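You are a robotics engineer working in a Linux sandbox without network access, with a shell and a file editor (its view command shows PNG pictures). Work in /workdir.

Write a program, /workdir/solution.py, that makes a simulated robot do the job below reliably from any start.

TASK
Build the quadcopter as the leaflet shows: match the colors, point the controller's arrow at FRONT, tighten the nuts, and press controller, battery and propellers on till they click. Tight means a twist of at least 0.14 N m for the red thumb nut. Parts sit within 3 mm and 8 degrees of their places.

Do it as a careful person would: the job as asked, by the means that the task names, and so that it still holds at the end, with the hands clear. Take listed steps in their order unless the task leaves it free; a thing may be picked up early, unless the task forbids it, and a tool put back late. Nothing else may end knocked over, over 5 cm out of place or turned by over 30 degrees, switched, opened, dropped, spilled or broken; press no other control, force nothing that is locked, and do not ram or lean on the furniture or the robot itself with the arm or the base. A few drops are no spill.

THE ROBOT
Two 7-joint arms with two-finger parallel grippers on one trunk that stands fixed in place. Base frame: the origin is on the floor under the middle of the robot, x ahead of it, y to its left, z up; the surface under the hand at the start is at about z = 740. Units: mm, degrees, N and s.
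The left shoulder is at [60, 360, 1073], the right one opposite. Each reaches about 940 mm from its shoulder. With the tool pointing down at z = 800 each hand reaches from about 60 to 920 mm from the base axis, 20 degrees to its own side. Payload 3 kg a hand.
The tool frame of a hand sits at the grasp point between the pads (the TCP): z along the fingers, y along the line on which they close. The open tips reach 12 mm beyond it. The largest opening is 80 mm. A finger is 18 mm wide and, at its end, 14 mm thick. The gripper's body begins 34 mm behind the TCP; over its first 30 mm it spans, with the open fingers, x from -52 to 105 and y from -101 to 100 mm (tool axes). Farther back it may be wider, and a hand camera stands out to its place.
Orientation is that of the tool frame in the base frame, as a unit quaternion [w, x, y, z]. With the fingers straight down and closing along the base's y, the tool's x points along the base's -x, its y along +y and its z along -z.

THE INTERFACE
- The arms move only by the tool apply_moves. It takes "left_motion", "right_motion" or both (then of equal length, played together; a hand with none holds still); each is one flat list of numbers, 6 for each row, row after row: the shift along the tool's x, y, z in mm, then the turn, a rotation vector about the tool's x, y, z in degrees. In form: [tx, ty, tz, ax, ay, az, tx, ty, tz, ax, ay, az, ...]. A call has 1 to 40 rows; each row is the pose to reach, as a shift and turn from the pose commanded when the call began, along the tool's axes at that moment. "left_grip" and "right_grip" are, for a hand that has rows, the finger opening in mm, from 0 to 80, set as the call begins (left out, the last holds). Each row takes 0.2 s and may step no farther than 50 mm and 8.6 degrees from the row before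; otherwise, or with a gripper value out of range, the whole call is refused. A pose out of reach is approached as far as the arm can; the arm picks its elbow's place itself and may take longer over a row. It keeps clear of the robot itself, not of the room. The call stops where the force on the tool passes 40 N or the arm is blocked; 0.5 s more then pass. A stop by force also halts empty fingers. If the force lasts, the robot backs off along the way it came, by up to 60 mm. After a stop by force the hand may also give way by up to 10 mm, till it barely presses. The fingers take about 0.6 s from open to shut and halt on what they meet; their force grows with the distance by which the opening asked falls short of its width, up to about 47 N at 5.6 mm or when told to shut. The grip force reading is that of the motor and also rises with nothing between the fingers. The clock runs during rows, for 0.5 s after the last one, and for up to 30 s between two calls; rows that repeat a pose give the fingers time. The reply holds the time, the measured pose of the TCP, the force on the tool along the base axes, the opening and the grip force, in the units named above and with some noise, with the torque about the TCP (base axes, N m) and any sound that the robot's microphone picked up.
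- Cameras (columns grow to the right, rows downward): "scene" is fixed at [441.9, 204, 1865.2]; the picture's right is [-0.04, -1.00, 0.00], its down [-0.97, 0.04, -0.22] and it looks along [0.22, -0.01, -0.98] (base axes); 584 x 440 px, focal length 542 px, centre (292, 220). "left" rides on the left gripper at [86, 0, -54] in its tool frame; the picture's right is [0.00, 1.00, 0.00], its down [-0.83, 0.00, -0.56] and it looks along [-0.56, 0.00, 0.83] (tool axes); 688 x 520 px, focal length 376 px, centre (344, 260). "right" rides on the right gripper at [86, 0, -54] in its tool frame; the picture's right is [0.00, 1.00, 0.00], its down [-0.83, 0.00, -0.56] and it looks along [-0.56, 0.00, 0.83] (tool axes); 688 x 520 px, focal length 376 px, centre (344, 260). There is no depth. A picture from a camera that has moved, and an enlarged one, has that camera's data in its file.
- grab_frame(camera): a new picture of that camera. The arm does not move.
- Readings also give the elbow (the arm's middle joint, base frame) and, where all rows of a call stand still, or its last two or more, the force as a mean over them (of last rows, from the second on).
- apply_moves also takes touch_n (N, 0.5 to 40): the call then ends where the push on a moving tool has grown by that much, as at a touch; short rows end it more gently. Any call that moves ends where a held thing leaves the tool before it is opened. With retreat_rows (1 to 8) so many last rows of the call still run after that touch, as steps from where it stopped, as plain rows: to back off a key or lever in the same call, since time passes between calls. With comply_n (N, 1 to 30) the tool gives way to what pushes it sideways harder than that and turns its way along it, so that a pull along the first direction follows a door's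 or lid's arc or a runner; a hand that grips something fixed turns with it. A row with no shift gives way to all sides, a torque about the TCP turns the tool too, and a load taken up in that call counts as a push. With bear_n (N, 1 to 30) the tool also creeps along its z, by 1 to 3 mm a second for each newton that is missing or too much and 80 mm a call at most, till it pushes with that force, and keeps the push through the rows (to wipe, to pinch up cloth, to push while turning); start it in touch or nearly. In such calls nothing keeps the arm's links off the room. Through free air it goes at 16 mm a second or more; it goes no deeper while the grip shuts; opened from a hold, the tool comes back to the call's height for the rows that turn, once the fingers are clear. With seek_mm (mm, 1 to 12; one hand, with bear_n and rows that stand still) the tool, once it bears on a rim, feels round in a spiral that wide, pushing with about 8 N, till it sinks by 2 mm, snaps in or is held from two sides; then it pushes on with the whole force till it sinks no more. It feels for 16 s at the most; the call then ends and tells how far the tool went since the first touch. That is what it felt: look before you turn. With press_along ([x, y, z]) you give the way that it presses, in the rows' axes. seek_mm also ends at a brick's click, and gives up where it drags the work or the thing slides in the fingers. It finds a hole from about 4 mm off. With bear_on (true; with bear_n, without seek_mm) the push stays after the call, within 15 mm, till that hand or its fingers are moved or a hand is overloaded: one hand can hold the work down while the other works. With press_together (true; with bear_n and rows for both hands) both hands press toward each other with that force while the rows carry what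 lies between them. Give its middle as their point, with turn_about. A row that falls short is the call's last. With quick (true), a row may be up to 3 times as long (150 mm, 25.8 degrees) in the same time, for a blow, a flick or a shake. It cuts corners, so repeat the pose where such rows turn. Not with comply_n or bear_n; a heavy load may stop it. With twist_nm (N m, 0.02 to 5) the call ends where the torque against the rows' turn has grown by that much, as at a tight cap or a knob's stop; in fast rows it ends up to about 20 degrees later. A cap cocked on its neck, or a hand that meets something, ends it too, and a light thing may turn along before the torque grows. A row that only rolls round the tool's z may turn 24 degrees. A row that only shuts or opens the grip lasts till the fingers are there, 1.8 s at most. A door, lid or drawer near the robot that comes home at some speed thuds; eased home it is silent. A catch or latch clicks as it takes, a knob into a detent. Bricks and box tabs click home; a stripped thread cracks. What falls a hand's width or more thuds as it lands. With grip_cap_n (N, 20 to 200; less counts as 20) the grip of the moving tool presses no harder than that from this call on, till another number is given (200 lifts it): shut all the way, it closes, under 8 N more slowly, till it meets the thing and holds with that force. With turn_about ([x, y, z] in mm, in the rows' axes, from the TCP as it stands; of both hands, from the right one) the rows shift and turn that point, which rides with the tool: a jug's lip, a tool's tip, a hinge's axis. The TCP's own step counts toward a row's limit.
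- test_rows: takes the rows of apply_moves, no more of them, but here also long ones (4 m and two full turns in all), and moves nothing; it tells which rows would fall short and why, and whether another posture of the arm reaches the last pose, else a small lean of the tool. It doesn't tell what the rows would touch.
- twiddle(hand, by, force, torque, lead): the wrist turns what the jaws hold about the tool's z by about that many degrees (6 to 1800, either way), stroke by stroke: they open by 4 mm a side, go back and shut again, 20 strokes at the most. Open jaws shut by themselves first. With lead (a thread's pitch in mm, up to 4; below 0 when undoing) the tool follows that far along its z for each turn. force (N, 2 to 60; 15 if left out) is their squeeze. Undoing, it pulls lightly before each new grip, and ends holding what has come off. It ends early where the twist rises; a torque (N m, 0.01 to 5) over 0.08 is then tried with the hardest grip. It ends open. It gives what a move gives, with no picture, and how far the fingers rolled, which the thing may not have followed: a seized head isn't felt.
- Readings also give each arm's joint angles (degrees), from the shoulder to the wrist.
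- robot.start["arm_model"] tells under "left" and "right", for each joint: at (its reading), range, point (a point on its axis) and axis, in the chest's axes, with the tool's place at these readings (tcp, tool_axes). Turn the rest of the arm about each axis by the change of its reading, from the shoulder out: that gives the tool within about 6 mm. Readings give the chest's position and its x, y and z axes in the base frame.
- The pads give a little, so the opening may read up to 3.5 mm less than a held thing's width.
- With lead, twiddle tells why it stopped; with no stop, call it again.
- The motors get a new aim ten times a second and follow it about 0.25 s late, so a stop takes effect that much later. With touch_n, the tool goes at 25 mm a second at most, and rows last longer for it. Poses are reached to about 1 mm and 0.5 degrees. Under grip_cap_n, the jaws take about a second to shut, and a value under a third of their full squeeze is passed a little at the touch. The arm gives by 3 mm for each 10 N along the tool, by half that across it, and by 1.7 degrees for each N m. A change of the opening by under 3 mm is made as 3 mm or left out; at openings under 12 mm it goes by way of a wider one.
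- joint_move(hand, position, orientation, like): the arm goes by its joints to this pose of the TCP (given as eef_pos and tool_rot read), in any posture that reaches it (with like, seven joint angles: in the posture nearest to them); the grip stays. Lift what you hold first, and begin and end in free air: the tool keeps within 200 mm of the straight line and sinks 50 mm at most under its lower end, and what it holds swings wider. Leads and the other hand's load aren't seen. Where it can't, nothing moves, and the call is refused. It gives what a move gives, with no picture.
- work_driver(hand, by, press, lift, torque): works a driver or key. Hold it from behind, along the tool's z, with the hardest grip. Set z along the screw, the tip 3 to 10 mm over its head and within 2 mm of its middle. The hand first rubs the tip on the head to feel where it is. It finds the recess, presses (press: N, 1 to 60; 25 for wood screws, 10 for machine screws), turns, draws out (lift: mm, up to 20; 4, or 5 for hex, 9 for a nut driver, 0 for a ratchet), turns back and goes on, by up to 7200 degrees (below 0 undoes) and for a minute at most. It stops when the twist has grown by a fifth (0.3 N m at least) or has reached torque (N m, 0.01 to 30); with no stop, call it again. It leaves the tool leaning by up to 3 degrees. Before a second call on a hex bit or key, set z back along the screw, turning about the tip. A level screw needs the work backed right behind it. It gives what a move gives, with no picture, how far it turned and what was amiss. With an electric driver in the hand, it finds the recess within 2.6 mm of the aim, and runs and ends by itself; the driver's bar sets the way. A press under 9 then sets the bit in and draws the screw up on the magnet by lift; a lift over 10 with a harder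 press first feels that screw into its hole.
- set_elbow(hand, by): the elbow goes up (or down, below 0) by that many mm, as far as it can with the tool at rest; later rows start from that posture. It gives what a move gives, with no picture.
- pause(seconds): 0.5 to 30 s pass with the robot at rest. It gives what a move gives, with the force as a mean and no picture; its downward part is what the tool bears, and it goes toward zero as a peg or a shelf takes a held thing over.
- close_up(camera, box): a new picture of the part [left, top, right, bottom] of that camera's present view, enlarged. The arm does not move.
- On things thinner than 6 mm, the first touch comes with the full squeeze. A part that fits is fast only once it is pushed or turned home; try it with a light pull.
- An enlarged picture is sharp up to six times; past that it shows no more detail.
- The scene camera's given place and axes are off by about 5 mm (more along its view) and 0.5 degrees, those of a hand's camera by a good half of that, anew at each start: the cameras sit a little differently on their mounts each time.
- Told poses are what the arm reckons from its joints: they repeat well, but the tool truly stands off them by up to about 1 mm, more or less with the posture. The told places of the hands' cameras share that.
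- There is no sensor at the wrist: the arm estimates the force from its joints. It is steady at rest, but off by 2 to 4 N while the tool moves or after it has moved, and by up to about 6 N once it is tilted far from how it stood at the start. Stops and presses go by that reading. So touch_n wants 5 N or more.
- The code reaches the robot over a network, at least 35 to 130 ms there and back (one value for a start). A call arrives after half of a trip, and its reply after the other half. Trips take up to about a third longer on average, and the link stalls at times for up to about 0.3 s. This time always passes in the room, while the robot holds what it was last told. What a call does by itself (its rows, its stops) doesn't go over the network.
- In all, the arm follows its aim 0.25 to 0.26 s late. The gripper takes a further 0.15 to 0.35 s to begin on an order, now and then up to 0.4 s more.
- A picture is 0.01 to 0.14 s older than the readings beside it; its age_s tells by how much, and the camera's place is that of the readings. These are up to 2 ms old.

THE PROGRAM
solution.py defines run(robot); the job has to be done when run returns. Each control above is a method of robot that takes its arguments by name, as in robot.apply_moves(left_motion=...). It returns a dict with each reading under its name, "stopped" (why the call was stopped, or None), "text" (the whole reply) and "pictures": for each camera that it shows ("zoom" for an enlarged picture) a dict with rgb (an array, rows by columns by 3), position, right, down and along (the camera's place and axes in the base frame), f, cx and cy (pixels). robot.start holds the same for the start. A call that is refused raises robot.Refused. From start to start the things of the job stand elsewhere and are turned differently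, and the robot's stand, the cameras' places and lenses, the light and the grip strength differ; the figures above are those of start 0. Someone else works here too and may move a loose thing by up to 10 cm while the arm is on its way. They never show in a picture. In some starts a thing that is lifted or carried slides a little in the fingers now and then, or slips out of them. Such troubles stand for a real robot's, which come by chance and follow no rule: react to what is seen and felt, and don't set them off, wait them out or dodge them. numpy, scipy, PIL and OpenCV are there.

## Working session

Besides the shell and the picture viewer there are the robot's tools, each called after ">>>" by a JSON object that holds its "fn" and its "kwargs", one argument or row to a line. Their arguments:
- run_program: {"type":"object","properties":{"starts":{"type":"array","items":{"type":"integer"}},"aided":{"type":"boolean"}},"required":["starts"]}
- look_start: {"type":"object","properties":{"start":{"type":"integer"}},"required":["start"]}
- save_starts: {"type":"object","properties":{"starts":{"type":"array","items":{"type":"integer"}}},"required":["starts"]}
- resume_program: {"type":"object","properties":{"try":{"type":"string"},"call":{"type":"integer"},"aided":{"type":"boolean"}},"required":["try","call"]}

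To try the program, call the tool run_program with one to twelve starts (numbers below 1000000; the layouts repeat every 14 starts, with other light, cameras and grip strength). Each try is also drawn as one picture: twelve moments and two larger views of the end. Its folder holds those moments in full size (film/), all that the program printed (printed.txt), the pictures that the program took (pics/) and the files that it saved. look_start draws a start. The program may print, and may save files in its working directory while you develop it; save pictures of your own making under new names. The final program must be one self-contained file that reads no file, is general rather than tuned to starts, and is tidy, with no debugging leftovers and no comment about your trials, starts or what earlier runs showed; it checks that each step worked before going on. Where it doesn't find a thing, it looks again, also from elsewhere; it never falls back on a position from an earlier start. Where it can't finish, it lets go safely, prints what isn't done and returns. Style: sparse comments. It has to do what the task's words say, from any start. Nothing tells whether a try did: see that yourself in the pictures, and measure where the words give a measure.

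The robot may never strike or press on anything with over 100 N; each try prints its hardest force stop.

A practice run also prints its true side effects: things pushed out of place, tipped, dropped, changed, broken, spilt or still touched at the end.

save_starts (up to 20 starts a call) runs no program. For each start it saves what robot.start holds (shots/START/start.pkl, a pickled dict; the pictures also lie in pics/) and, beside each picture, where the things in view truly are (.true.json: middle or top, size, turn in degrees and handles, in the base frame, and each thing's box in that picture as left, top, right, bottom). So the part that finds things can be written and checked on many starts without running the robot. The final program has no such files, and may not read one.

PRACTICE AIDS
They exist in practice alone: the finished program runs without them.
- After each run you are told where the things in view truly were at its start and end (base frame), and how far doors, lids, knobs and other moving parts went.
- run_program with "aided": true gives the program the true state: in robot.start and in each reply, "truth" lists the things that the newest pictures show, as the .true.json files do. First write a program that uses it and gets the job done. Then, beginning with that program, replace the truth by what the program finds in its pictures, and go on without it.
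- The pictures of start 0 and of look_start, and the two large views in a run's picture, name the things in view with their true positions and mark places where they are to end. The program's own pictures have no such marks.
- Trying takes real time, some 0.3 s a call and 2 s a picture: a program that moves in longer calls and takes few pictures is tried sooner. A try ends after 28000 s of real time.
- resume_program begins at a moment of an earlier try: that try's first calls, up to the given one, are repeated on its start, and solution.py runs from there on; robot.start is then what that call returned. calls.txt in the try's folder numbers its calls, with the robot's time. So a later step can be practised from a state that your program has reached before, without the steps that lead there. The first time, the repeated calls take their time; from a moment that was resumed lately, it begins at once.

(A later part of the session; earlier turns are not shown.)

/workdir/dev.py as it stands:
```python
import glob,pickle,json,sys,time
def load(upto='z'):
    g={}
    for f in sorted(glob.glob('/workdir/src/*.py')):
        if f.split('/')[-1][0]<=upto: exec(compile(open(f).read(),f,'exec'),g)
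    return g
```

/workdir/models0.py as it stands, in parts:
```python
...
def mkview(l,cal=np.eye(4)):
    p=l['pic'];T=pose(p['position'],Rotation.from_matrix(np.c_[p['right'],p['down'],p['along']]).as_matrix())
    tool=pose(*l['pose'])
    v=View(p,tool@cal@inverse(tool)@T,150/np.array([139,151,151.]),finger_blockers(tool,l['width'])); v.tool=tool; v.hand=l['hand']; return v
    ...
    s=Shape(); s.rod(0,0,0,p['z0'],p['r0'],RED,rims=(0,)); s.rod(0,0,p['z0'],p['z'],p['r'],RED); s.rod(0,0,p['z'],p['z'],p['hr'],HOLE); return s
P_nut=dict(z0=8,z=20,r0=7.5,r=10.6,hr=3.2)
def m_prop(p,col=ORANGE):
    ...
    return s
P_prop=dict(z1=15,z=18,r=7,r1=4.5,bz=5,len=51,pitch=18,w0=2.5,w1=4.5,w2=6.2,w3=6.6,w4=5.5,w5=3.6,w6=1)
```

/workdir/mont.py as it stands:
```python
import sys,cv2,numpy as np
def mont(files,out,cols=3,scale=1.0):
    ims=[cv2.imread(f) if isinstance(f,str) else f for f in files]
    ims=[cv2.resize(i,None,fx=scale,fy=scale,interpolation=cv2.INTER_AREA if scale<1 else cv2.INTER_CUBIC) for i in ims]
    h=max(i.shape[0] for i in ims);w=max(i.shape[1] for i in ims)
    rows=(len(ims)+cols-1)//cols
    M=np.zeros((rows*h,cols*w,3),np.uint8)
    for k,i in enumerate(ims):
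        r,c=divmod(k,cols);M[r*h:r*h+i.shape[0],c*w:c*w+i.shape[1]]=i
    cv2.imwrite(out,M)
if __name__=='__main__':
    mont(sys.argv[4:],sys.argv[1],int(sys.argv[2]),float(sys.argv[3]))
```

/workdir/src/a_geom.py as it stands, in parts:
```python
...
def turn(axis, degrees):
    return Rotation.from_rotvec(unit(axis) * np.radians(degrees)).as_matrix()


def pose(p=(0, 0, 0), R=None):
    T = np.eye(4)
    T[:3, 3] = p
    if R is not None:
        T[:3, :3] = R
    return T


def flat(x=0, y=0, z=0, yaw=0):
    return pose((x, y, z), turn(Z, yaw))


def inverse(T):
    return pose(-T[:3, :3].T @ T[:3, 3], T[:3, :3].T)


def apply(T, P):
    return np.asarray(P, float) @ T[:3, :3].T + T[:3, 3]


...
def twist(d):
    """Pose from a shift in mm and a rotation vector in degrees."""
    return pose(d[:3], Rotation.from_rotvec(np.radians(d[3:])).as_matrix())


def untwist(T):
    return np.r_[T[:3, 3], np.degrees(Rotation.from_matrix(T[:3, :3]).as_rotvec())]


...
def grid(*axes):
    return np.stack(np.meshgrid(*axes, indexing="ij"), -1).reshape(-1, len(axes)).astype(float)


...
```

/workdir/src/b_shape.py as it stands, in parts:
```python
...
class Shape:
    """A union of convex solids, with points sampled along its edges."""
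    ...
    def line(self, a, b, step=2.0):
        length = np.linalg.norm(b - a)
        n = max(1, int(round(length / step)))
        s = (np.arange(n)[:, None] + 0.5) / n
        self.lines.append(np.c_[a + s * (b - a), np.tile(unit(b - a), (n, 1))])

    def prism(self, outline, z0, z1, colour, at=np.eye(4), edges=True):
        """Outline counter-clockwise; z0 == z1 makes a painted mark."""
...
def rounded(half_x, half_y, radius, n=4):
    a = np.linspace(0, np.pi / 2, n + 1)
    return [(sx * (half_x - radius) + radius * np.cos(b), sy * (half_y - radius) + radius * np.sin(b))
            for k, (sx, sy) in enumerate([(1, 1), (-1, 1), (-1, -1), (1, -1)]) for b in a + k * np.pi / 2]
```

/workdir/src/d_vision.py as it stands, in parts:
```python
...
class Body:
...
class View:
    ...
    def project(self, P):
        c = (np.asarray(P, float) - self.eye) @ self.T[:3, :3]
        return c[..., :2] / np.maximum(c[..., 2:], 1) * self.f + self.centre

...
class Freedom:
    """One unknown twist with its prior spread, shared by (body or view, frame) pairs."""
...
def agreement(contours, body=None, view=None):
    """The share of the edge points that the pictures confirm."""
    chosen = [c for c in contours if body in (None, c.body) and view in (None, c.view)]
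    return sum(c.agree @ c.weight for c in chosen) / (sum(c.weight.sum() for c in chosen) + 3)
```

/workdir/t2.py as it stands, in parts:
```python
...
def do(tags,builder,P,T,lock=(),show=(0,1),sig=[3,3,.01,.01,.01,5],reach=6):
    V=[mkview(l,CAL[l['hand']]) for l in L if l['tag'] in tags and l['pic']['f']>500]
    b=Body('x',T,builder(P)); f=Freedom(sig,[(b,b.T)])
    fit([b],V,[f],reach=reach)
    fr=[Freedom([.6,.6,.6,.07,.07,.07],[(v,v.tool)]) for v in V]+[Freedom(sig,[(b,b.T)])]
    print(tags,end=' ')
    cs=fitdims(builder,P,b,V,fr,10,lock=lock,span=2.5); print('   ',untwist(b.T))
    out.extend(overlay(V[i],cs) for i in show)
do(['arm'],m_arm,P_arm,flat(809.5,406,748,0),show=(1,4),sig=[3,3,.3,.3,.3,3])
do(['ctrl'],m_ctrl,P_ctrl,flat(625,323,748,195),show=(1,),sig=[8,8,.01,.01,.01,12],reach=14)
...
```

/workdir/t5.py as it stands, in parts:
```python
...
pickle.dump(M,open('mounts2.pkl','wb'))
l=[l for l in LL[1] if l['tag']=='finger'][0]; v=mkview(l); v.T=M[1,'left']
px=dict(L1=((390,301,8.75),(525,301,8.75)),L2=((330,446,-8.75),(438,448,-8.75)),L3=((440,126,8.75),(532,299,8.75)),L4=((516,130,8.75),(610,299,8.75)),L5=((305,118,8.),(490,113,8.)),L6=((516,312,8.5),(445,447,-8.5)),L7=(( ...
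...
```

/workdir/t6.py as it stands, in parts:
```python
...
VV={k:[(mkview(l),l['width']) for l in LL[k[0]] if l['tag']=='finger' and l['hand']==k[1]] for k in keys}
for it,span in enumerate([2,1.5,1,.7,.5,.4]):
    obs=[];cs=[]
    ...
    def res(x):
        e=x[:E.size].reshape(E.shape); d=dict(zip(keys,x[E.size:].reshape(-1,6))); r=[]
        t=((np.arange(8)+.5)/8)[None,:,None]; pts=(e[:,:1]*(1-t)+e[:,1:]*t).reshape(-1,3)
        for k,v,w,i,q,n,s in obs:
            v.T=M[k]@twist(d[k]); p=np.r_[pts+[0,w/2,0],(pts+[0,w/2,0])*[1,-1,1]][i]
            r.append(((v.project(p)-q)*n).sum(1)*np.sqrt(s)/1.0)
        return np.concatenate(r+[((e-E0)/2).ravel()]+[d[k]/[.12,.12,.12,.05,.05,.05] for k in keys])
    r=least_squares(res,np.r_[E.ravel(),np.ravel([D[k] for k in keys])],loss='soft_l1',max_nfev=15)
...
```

View /workdir/v/a.png

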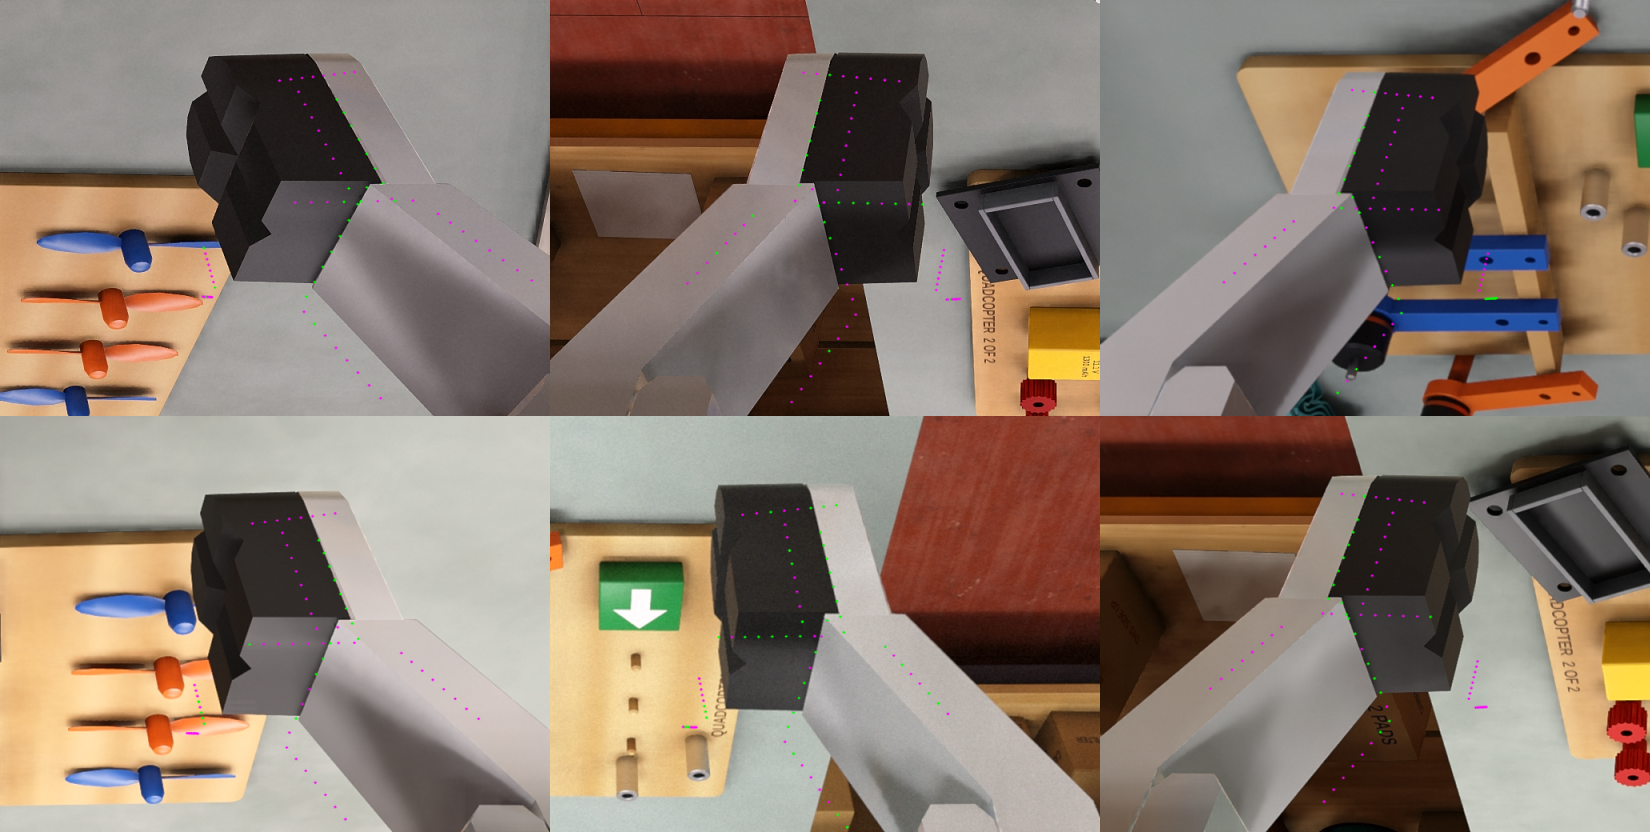

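```bash
cd /workdir; python3 -c "import glob;print(glob.glob('runs/006*/log.pkl'))"; S=$(python3 -c "import glob;print(glob.glob('runs/006*/log.pkl')[0].split('start')[1].split('/')[0])"); sed -i "s/l=\[l for l in LL\[1\] if l\['tag'\]=='finger'\]\[0\]; v=mkview(l); v.T=M\[1,'left'\]/l=[l for l in LL[$S] if l['tag']=='finger'][0]; v=mkview(l); v.T=M[$S,'left']/" t5.py; python3 t5.py | tail -18 | tr '\n' ' '; sed -i 's/\[2,1.5,1,.7,.5,.4\]/[1,.8,.6,.5,.4,.4]/; s/(e-E0)\/2/(e-E0)\/.5/' t6.py; python3 t6.py
```

```text
['runs/006_start5/log.pkl', 'runs/006_start12/log.pkl', 'runs/006_start1/log.pkl']
L1 [ 8.75 -0.2  -4.34] L1 [ 8.75  8.36 -4.38] L2 [-8.75  0.13 -4.28] L2 [-8.75  7.7  -4.45] L3 [8.75 8.88 9.48] L3 [ 8.75  8.87 -4.25] L4 [ 8.75 14.17  9.09] L4 [ 8.75 13.81 -4.27] L5 [ 8.   -0.19 10.89] L5 [ 8.   13.52 11.26] L6 [ 8.5   7.58 -4.98] L6 [-8.5   8.1  -4.52] L7 [-9.    8.02 -5.03] L7 [-10.    13.6  -14.62] L8 [ 9.   15.4  -5.14] L8 [ 10.    20.13 -13.64] L9 [-8.75 -0.08  1.78] L9 [-8.75 -0.08 -4.06] 0 0.47440670399242224
1 0.26438394767871104
2 0.25240021698530046
3 0.24693485610226973
4 0.24591630753340743
5 0.24499128462052772
[[  8.45  -0.2   -4.59   8.61   8.36  -4.75]
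 [ -8.87   0.12  -4.69  -8.89   7.69  -4.89]
 [  8.48   9.42   9.48   8.55   9.37  -4.25]
 [  8.34  14.26   9.09   8.56  14.31  -4.27]
 [  7.63  -0.19  10.98   7.67  13.52  11.24]
 [  8.5    7.96  -5.17  -8.5    7.98  -5.14]
 [ -9.29   7.93  -5.06 -10.03  13.42 -14.71]
 [  8.65  15.56  -5.07   9.39  20.44 -13.52]
 [ -9.06  -0.06   1.78  -9.06   0.01  -4.06]]
(1, 'left') [ 0.01 -0.04  0.01  0.05  0.01 -0.04]
(1, 'right') [-0.18 -0.26  0.22  0.04  0.04 -0.03]
(5, 'left') [-0.37  0.39 -0.35  0.    0.15 -0.19]
(5, 'right') [ 0.33 -0.21 -0.12 -0.02 -0.06  0.23]
(12, 'left') [ 0.01 -0.07  0.24  0.06  0.02 -0.  ]
(12, 'right') [ 0.15 -0.03 -0.08 -0.03  0.02  0.08]
1 0.93; 2 1.0; 3 1.0; 4 0.92; 5 0.97; 6 1.0; 7 1.0; 8 1.0; 9 0.98; 
```

View /workdir/v/a.png

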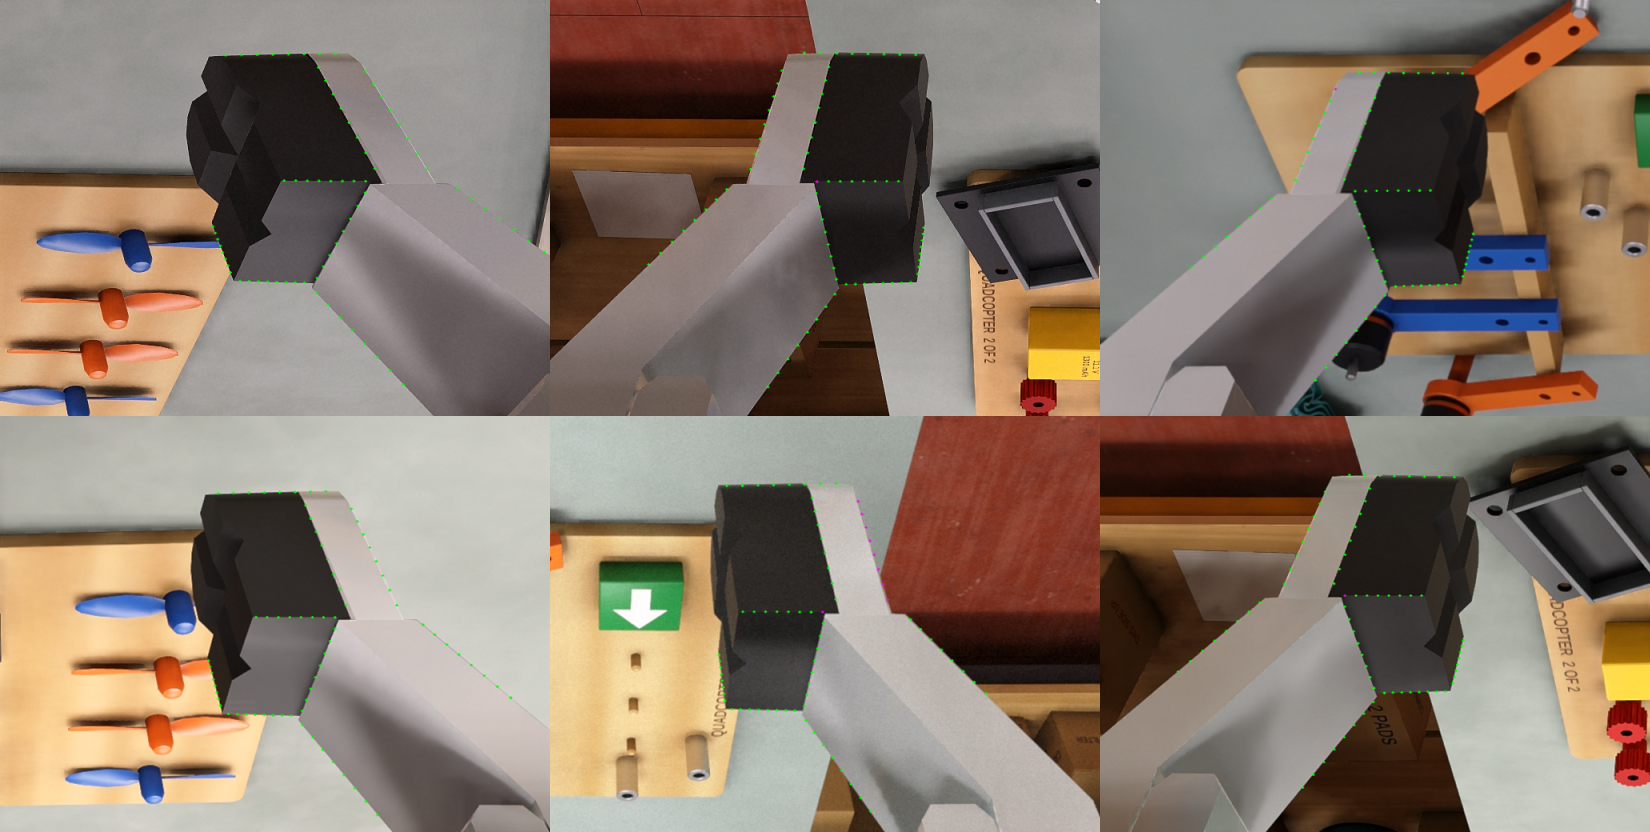

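```bash
cd /workdir; cat > t7.py <<'E'
exec(open('t3.py').read().split('out={}')[0])
M=pickle.load(open('mounts2.pkl','rb')); E=pickle.load(open('fing1.pkl','rb')).round(2)
LL={s:pickle.load(open(f'runs/006_start{s}/log.pkl','rb')) for s in(1,5,12)}
def shape(E,w):
    s=Shape()
    for sg in(1,-1):
        for a,b in E:
            a,b=[(q+[0,w/2,0])*[1,sg,1] for q in(a,b)]; s.line(a,b,1)
    return s
NOM=twist(np.array([86,0,-54,-26.8,-26.8,87.07]));print(NOM)
for tag,ws in(('own',(80,)),('finger',(80,)),('finger',(30,)),('finger',(55,))):
  print(tag,ws)
  for k in M:
    ls=[l for l in LL[k[0]] if l['tag']==tag and l['hand']==k[1] and round(l['width']) in ws]
    V=[mkview(l) for l in ls]
    for v in V: v.blockers=[]; v.T=NOM.copy()
    b=Body('f',np.eye(4),shape(E,ws[0]))
    fr=lambda:[Freedom([4,4,4,.25,.25,.25],[(v,NOM) for v in V])]
    f=fr(); cs=fit([b],V,f,reach=10); cs=fit([b],V,f,reach=3)
    print(k,untwist(V[0].T@inverse(M[k])),'%.2f'%agreement(cs),' rot err of nominal',untwist(NOM@inverse(M[k]))[3:])
E
python3 t7.py
sed -i "s/pitch=18,w0=2.5/pitch=-18.3,w0=2.53/; s/P_prop=dict(z1=15,z=18,r=7,r1=4.5,bz=5,len=51/P_prop=dict(z1=14.3,z=17.8,r=6.9,r1=4.5,bz=6.1,len=50.7/; s/P_nut=dict(z0=8,z=20,r0=7.5,r=10.6/P_nut=dict(z0=8.1,z=19.9,r0=7.5,r=10.9/" models0.py
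python3 - <<'E'
s=open('t2.py').read()
i=s.index("do(['arm']")
open('t2b.py','w').write(s[:i]+"""do(['nut'],m_nut,P_nut,flat(601,-239,748),show=(1,2,3),reach=2)
do(['prop'],m_prop,P_prop,flat(760,-213,748,-2),show=(2,4,5),reach=2)
mont(out,'v/a.png',3,.9)
""")
E
python3 t2b.py
```

```text
[[  0.    -0.83  -0.56  86.  ]
 [  1.     0.     0.     0.  ]
 [  0.    -0.56   0.83 -54.  ]
 [  0.     0.     0.     1.  ]]
own (80,)
(1, 'left') [ 0.07  0.17  0.11  0.19 -0.15  0.2 ] 0.94  rot err of nominal [ 0.15 -0.18  0.24]
(1, 'right') [ 0.21 -0.16  0.3  -0.07 -0.01 -0.25] 0.89  rot err of nominal [ 0.1  -0.   -0.35]
(5, 'left') [-0.11 -0.05 -0.53 -0.08 -0.13 -0.39] 0.93  rot err of nominal [ 0.   -0.16 -0.46]
(5, 'right') [ 0.27  0.02 -0.06 -0.12  0.3   0.06] 0.92  rot err of nominal [ 0.05  0.32 -0.03]
(12, 'left') [0.04 0.13 0.31 0.06 0.08 0.13] 0.94  rot err of nominal [-0.1   0.07  0.25]
(12, 'right') [ 0.07  0.18 -0.13 -0.02  0.04  0.18] 0.89  rot err of nominal [-0.1   0.03  0.22]
finger (80,)
(1, 'left') [ 0.06  0.17  0.11  0.19 -0.14  0.2 ] 0.94  rot err of nominal [ 0.15 -0.18  0.24]
(1, 'right') [ 0.12 -0.16  0.4  -0.1  -0.01 -0.22] 0.93  rot err of nominal [ 0.1  -0.   -0.35]
(5, 'left') [-0.13 -0.04 -0.5  -0.08 -0.13 -0.38] 0.94  rot err of nominal [ 0.   -0.16 -0.46]
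(5, 'right') [ 0.23  0.   -0.   -0.14  0.24  0.08] 0.94  rot err of nominal [ 0.05  0.32 -0.03]
(12, 'left') [-0.    0.13  0.34  0.07  0.06  0.13] 0.94  rot err of nominal [-0.1   0.07  0.25]
(12, 'right') [ 0.06  0.16 -0.1  -0.01  0.02  0.15] 0.90  rot err of nominal [-0.1   0.03  0.22]
finger (30,)
(1, 'left') [-0.    0.07  0.14  0.18 -0.16  0.21] 0.94  rot err of nominal [ 0.15 -0.18  0.24]
(1, 'right') [ 0.02 -0.11  0.44 -0.04 -0.01 -0.25] 0.94  rot err of nominal [ 0.1  -0.   -0.35]
(5, 'left') [-0.23 -0.02 -0.44 -0.06 -0.15 -0.4 ] 0.94  rot err of nominal [ 0.   -0.16 -0.46]
(5, 'right') [ 0.2   0.08  0.02 -0.08  0.27  0.06] 0.93  rot err of nominal [ 0.05  0.32 -0.03]
(12, 'left') [-0.09  0.07  0.39  0.02  0.05  0.16] 0.94  rot err of nominal [-0.1   0.07  0.25]
(12, 'right') [ 0.01  0.14 -0.07 -0.05  0.02  0.19] 0.91  rot err of nominal [-0.1   0.03  0.22]
finger (55,)
(1, 'left') [ 0.06  0.11  0.12  0.19 -0.14  0.22] 0.94  rot err of nominal [ 0.15 -0.18  0.24]
(1, 'right') [ 0.1  -0.14  0.41 -0.09 -0.01 -0.23] 0.93  rot err of nominal [ 0.1  -0.   -0.35]
(5, 'left') [-0.13 -0.02 -0.5  -0.07 -0.13 -0.38] 0.94  rot err of nominal [ 0.   -0.16 -0.46]
(5, 'right') [ 0.23  0.04  0.01 -0.12  0.27  0.07] 0.94  rot err of nominal [ 0.05  0.32 -0.03]
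(12, 'left') [-0.03  0.1   0.35  0.05  0.06  0.15] 0.94  rot err of nominal [-0.1   0.07  0.25]
(12, 'right') [ 0.05  0.15 -0.09 -0.02  0.02  0.16] 0.93  rot err of nominal [-0.1   0.03  0.22]
['nut'] z0=8.63(0.38) z=19.65(0.22) r0=7.22(0.17) r=10.00(0.05) hr=3.25(0.06) agree 0.58
    [ 601.41 -238.7   748.     -0.     -0.      0.  ]
['prop'] z1=12.78(0.40) z=16.35(0.15) r=6.85(0.05) r1=4.96(0.08) bz=3.76(0.12) len=50.90(0.13) pitch=-17.85(0.49) w0=3.01(0.22) w1=4.12(0.13) w2=5.91(0.08) w3=6.30(0.06) w4=5.48(0.06) w5=3.78(0.08) w6=1.00(0.15) agree 0.78
    [ 760.27 -213.15  748.      0.     -0.     -1.91]
```

View /workdir/v/a.png

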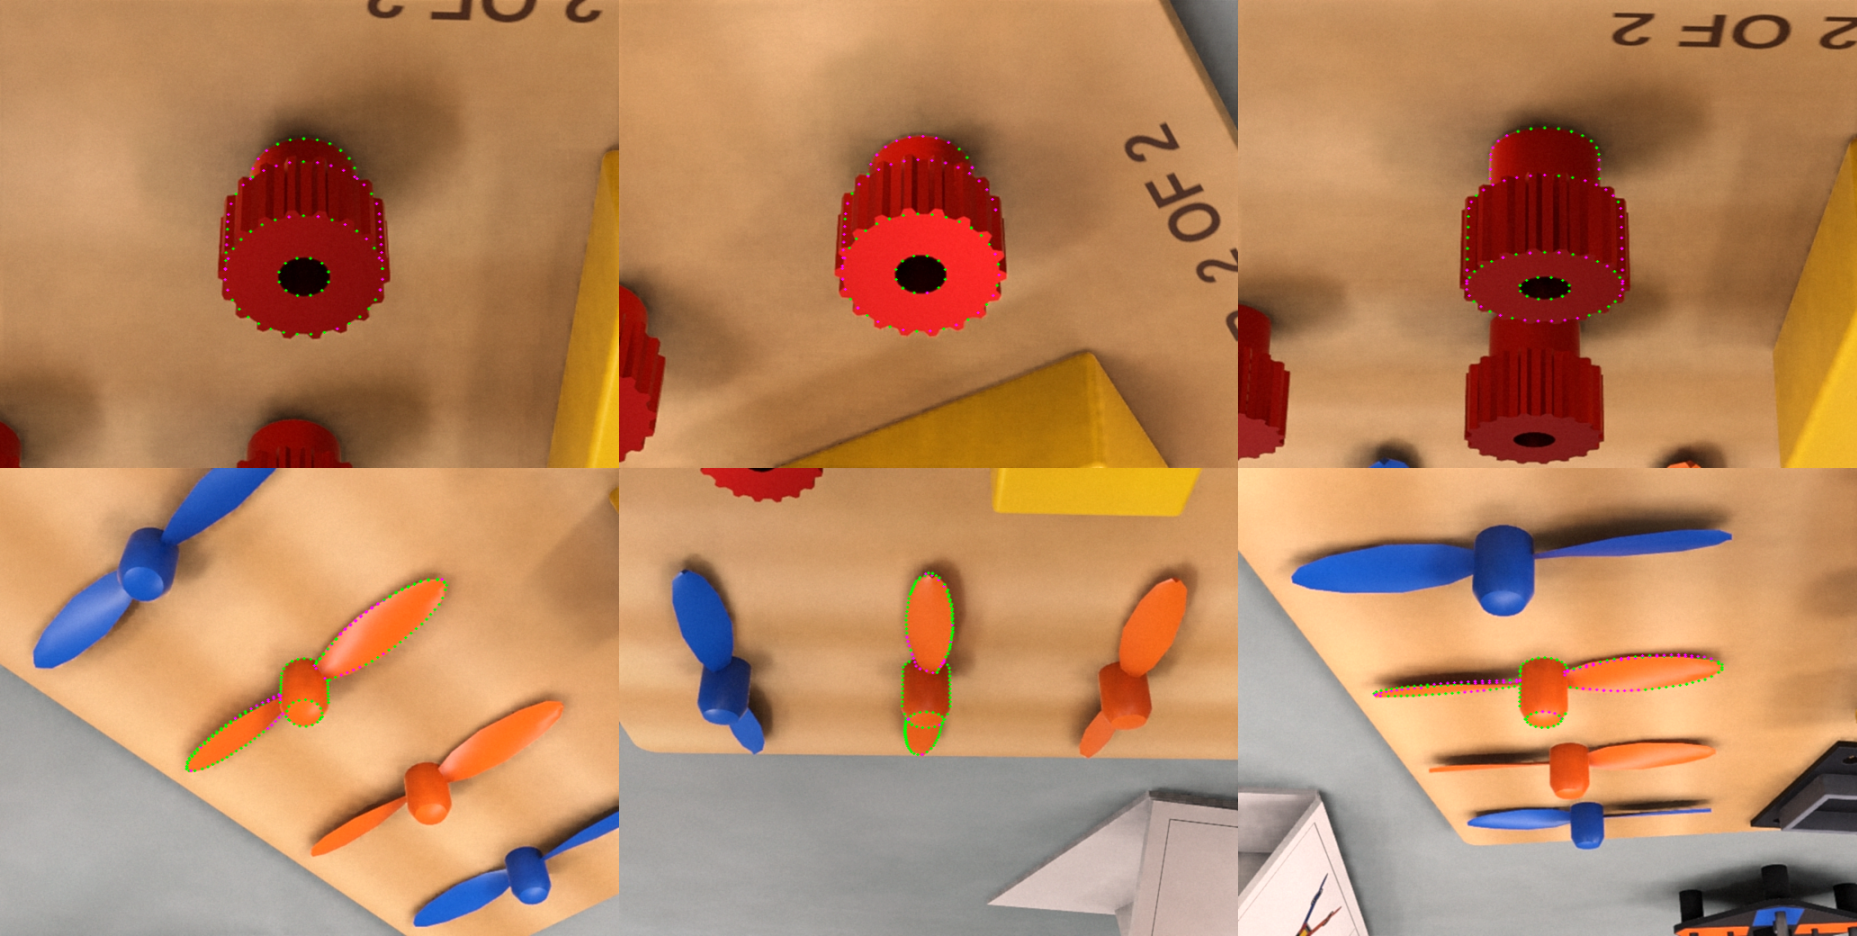

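```bash
cd /workdir
cat > src/c_models.py <<'E'
POST, PIN, MOTOR = 45.0, 24.0, 115.0
CORNERS = (45, 135, 225, 315)


def around(radius, degrees):
    return radius * turn(Z, degrees)[:2, 0]


def corner_colour(degrees):
    return BLUE if degrees % 180 == 45 else ORANGE


def plate_shape():
    """FRONT is along x."""
    s = Shape()
    s.prism(rounded(43.7, 43.7, 11.5), 19.8, 24, BLACK)
    for a in CORNERS:
        s.rod(*around(POST, a), 0, 19.8, 6.9, BLACK, rims=(0,))
        s.rod(*around(POST, a), 24, 63.5, 2.85, METAL, rims=(0,))
        s.rod(*around(POST, a), 63.5, 64.9, 2.85, METAL, 2, rims=(1,))
        s.rod(*around(PIN, a), 24, 29.8, 1.9, METAL)
        s.prism([(13.9, -12.1), (50, -12.1), (55.8, 0), (50, 12.1), (13.9, 12.1)], 24, 24, corner_colour(a), flat(yaw=a))
    s.box(-7.9, 7.9, -7.9, 7.9, 24, 32.2, BLACK)
    s.box(-4.85, 4.85, -4.85, 4.85, 32.2, 38.3, GREY)
    s.prism([(24, -5.6), (32.3, 0), (24, 5.6)], 24, 24, WHITE)
    return s


def arm_shape(colour):
    """The motor's axis is z and the bar runs along -x."""
    s = Shape()
    s.box(-98.8, -13, -8.9, 8.9, 24.1, 31.9, colour)
    s.rod(0, 0, 0.3, 24.1, 5.85, colour, rims=(0,))
    s.rod(0, 0, 24.1, 31.9, 15.9, colour)
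    s.rod(0, 0, 31.9, 34.6, 13.8, BLACK, rims=(0,))
    s.rod(0, 0, 34.6, 36.7, 13.8, METAL)
    s.rod(0, 0, 36.7, 48.3, 13.8, BLACK, rims=())
    s.rod(0, 0, 48.3, 49.9, 13.8, BLACK, 12.4)
    s.rod(0, 0, 49.9, 58, 2.45, METAL, rims=(0,))
    s.rod(0, 0, 58, 58.9, 2.45, METAL, 1.7, rims=(1,))
    for z in (24.05, 31.9):
        s.rod(POST - MOTOR, 0, z, z, 3.5, HOLE)
        s.rod(PIN - MOTOR, 0, z, z, 2.55, HOLE)
    return s


def controller_shape():
    """The arrow points along x."""
    s = Shape()
    s.box(-19.7, 19.7, -19.7, 19.7, 0.1, 11.9, GREEN)
    s.prism([(1.3, -13.1), (16.7, 0), (1.3, 13.1)], 11.9, 11.9, WHITE)
    s.box(-15.2, 1.3, -4.5, 4.5, 11.9, 11.9, WHITE)
    return s


def spacer_shape():
    s = Shape()
    s.rod(0, 0, 0.2, 19.7, 6.45, METAL)
    for z in (0.15, 19.7):
        s.rod(0, 0, z, z, 3.35, HOLE)
    return s


def deck_shape():
    """The bay is long along x."""
    s = Shape()
    s.box(-41.8, 41.8, -41.8, 41.8, 0.1, 3, BLACK)
    for a in CORNERS:
        s.rod(*around(POST, a), 3, 3, 3.5, HOLE)
    for a in (0, 180):
        s.box(-38.2, 38.2, 17.4, 20.3, 3, 11.9, GREY, flat(yaw=a))
        s.box(35.3, 38.2, -17.4, 17.4, 3, 11.9, GREY, flat(yaw=a))
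    return s


def nut_shape():
    s = Shape()
    s.rod(0, 0, 0.1, 8.5, 7.35, RED, rims=(0,))
    s.rod(0, 0, 8.5, 19.9, 10.75, RED)
    for z in (0.05, 19.9):
        s.rod(0, 0, z, z, 3.25, HOLE)
    return s


def battery_shape():
    s = Shape()
    s.box(-34.75, 34.75, -16.8, 16.8, 0.1, 23, YELLOW)
    return s


def propeller_shape(colour):
    """The blades lie along x."""
    s = Shape()
    s.rod(0, 0, 0.1, 13.3, 6.85, colour, rims=(0,))
    s.rod(0, 0, 13.3, 16.9, 6.85, colour, 4.9, rims=(1,))
    side = [(6.5, 2.8), (12, 4.2), (20, 5.9), (30, 6.3), (40, 5.5), (47, 3.8), (50.9, 1)]
    outline = [(x, -y) for x, y in side] + side[::-1]
    for a in (0, 180):
        s.prism(outline, -0.3, 0.3, colour, flat(0, 0, 4.2, a) @ pose(R=turn(X, -18 if colour == ORANGE else 18)))
    return s


BOARD = 8.0


def board_shape(half_x, half_y):
    s = Shape()
    s.prism(rounded(half_x, half_y, 9), 0, BOARD, NONE)
    return s


FINGER_LINES = np.array([
    [8.45, 0, -4.59, 8.61, 8.36, -4.75], [-8.87, 0.12, -4.69, -8.89, 7.69, -4.89], [8.48, 9.42, 9.48, 8.55, 9.37, -4.25],
    [8.34, 14.26, 9.09, 8.56, 14.31, -4.27], [7.63, 0, 10.98, 7.67, 13.52, 11.24], [8.5, 7.96, -5.17, -8.5, 7.98, -5.14],
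    [-9.29, 7.93, -5.06, -10.03, 13.42, -14.71], [8.65, 15.56, -5.07, 9.39, 20.44, -13.52],
    [-9.06, -0.06, 1.78, -9.06, 0.01, -4.06]]).reshape(-1, 2, 3)
NOMINAL_MOUNT = twist(np.array([86, 0, -54, -26.8, -26.8, 87.07]))


def finger_lines(width):
    """The fingers' edges that their own camera sees."""
    s = Shape()
    for side in (1, -1):
        for a, b in (FINGER_LINES + Y * width / 2) * (1, side, 1):
            s.line(a, b, 1.0)
    return s


def gripper_boxes(width):
    """Boxes (x0, x1, y0, y1, z0, z1) round the gripper, in the tool frame; the first six are the fingers."""
    w = width / 2
    fingers = [(-9, 9, w, w + 14.5, -5, 12), (-10, 10, w + 7, w + 22, -16, -5), (-11, 11, w + 12, w + 28, -34, -16)]
    fingers += [(x0, x1, -y1, -y0, z0, z1) for x0, x1, y0, y1, z0, z1 in fingers]
    return np.array(fingers + [
        (-16, 16, -98, 98, -44, -34), (-23, 23, -103, 103, -100, -44), (-53, -28, -17, 17, -86, -44),
        (74, 105, -17, 17, -80, -48), (23, 80, -8, 8, -100, -64), (-46, 46, -46, 46, -200, -94)], float)


def gripper_shape(width):
    s = Shape()
    for box in gripper_boxes(width):
        s.box(*box, ROBOT, edges=False)
    return s


E
cat > t8.py <<'E'
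import dev,pickle,time; globals().update(G:=dev.load()); exec(open('models0.py').read())
from mont import mont
np.set_printoptions(precision=2,suppress=True,linewidth=160)
L=pickle.load(open('runs/005_start0/log.pkl','rb'))
l=[l for l in L if l['tag']=='grip'][0]
v=mkview(l); v.blockers=[]; v.T=NOMINAL_MOUNT.copy(); b=Body('f',np.eye(4),finger_lines(80))
f=[Freedom([4,4,4,.3,.3,.3],[(v,NOMINAL_MOUNT)])]; cs=fit([b],[v],f,reach=10); cs=fit([b],[v],f,reach=3); M=v.T; print(untwist(M),agreement(cs))
out=[]
for i,l in enumerate([l for l in L if l['tag']=='grip' and l['pic']['f']>500]):
    if i not in(0,2):continue
    v=mkview(l); v.T=v.tool@M; T=pose(*l['poses']['left']); im=cv2.resize(l['pic']['rgb'][...,::-1],None,fx=1.3,fy=1.3)
    for bx in gripper_boxes(l['last']['left_width']):
        C=grid(bx[:2],bx[2:4],bx[4:]); q=v.project(apply(T,C))*1.3
        for a in range(8):
            for k in(1,2,4):
                if a&k==0: cv2.line(im,tuple(q[a].astype(int)),tuple(q[a|k].astype(int)),(0,255,0),1)
    out.append(im)
mont(out,'v/a.png',2,1)
E
python3 t8.py
```

```text
[ 80.61   1.32 -48.62 -26.85 -26.76  87.09] 0.8944129194709517
```

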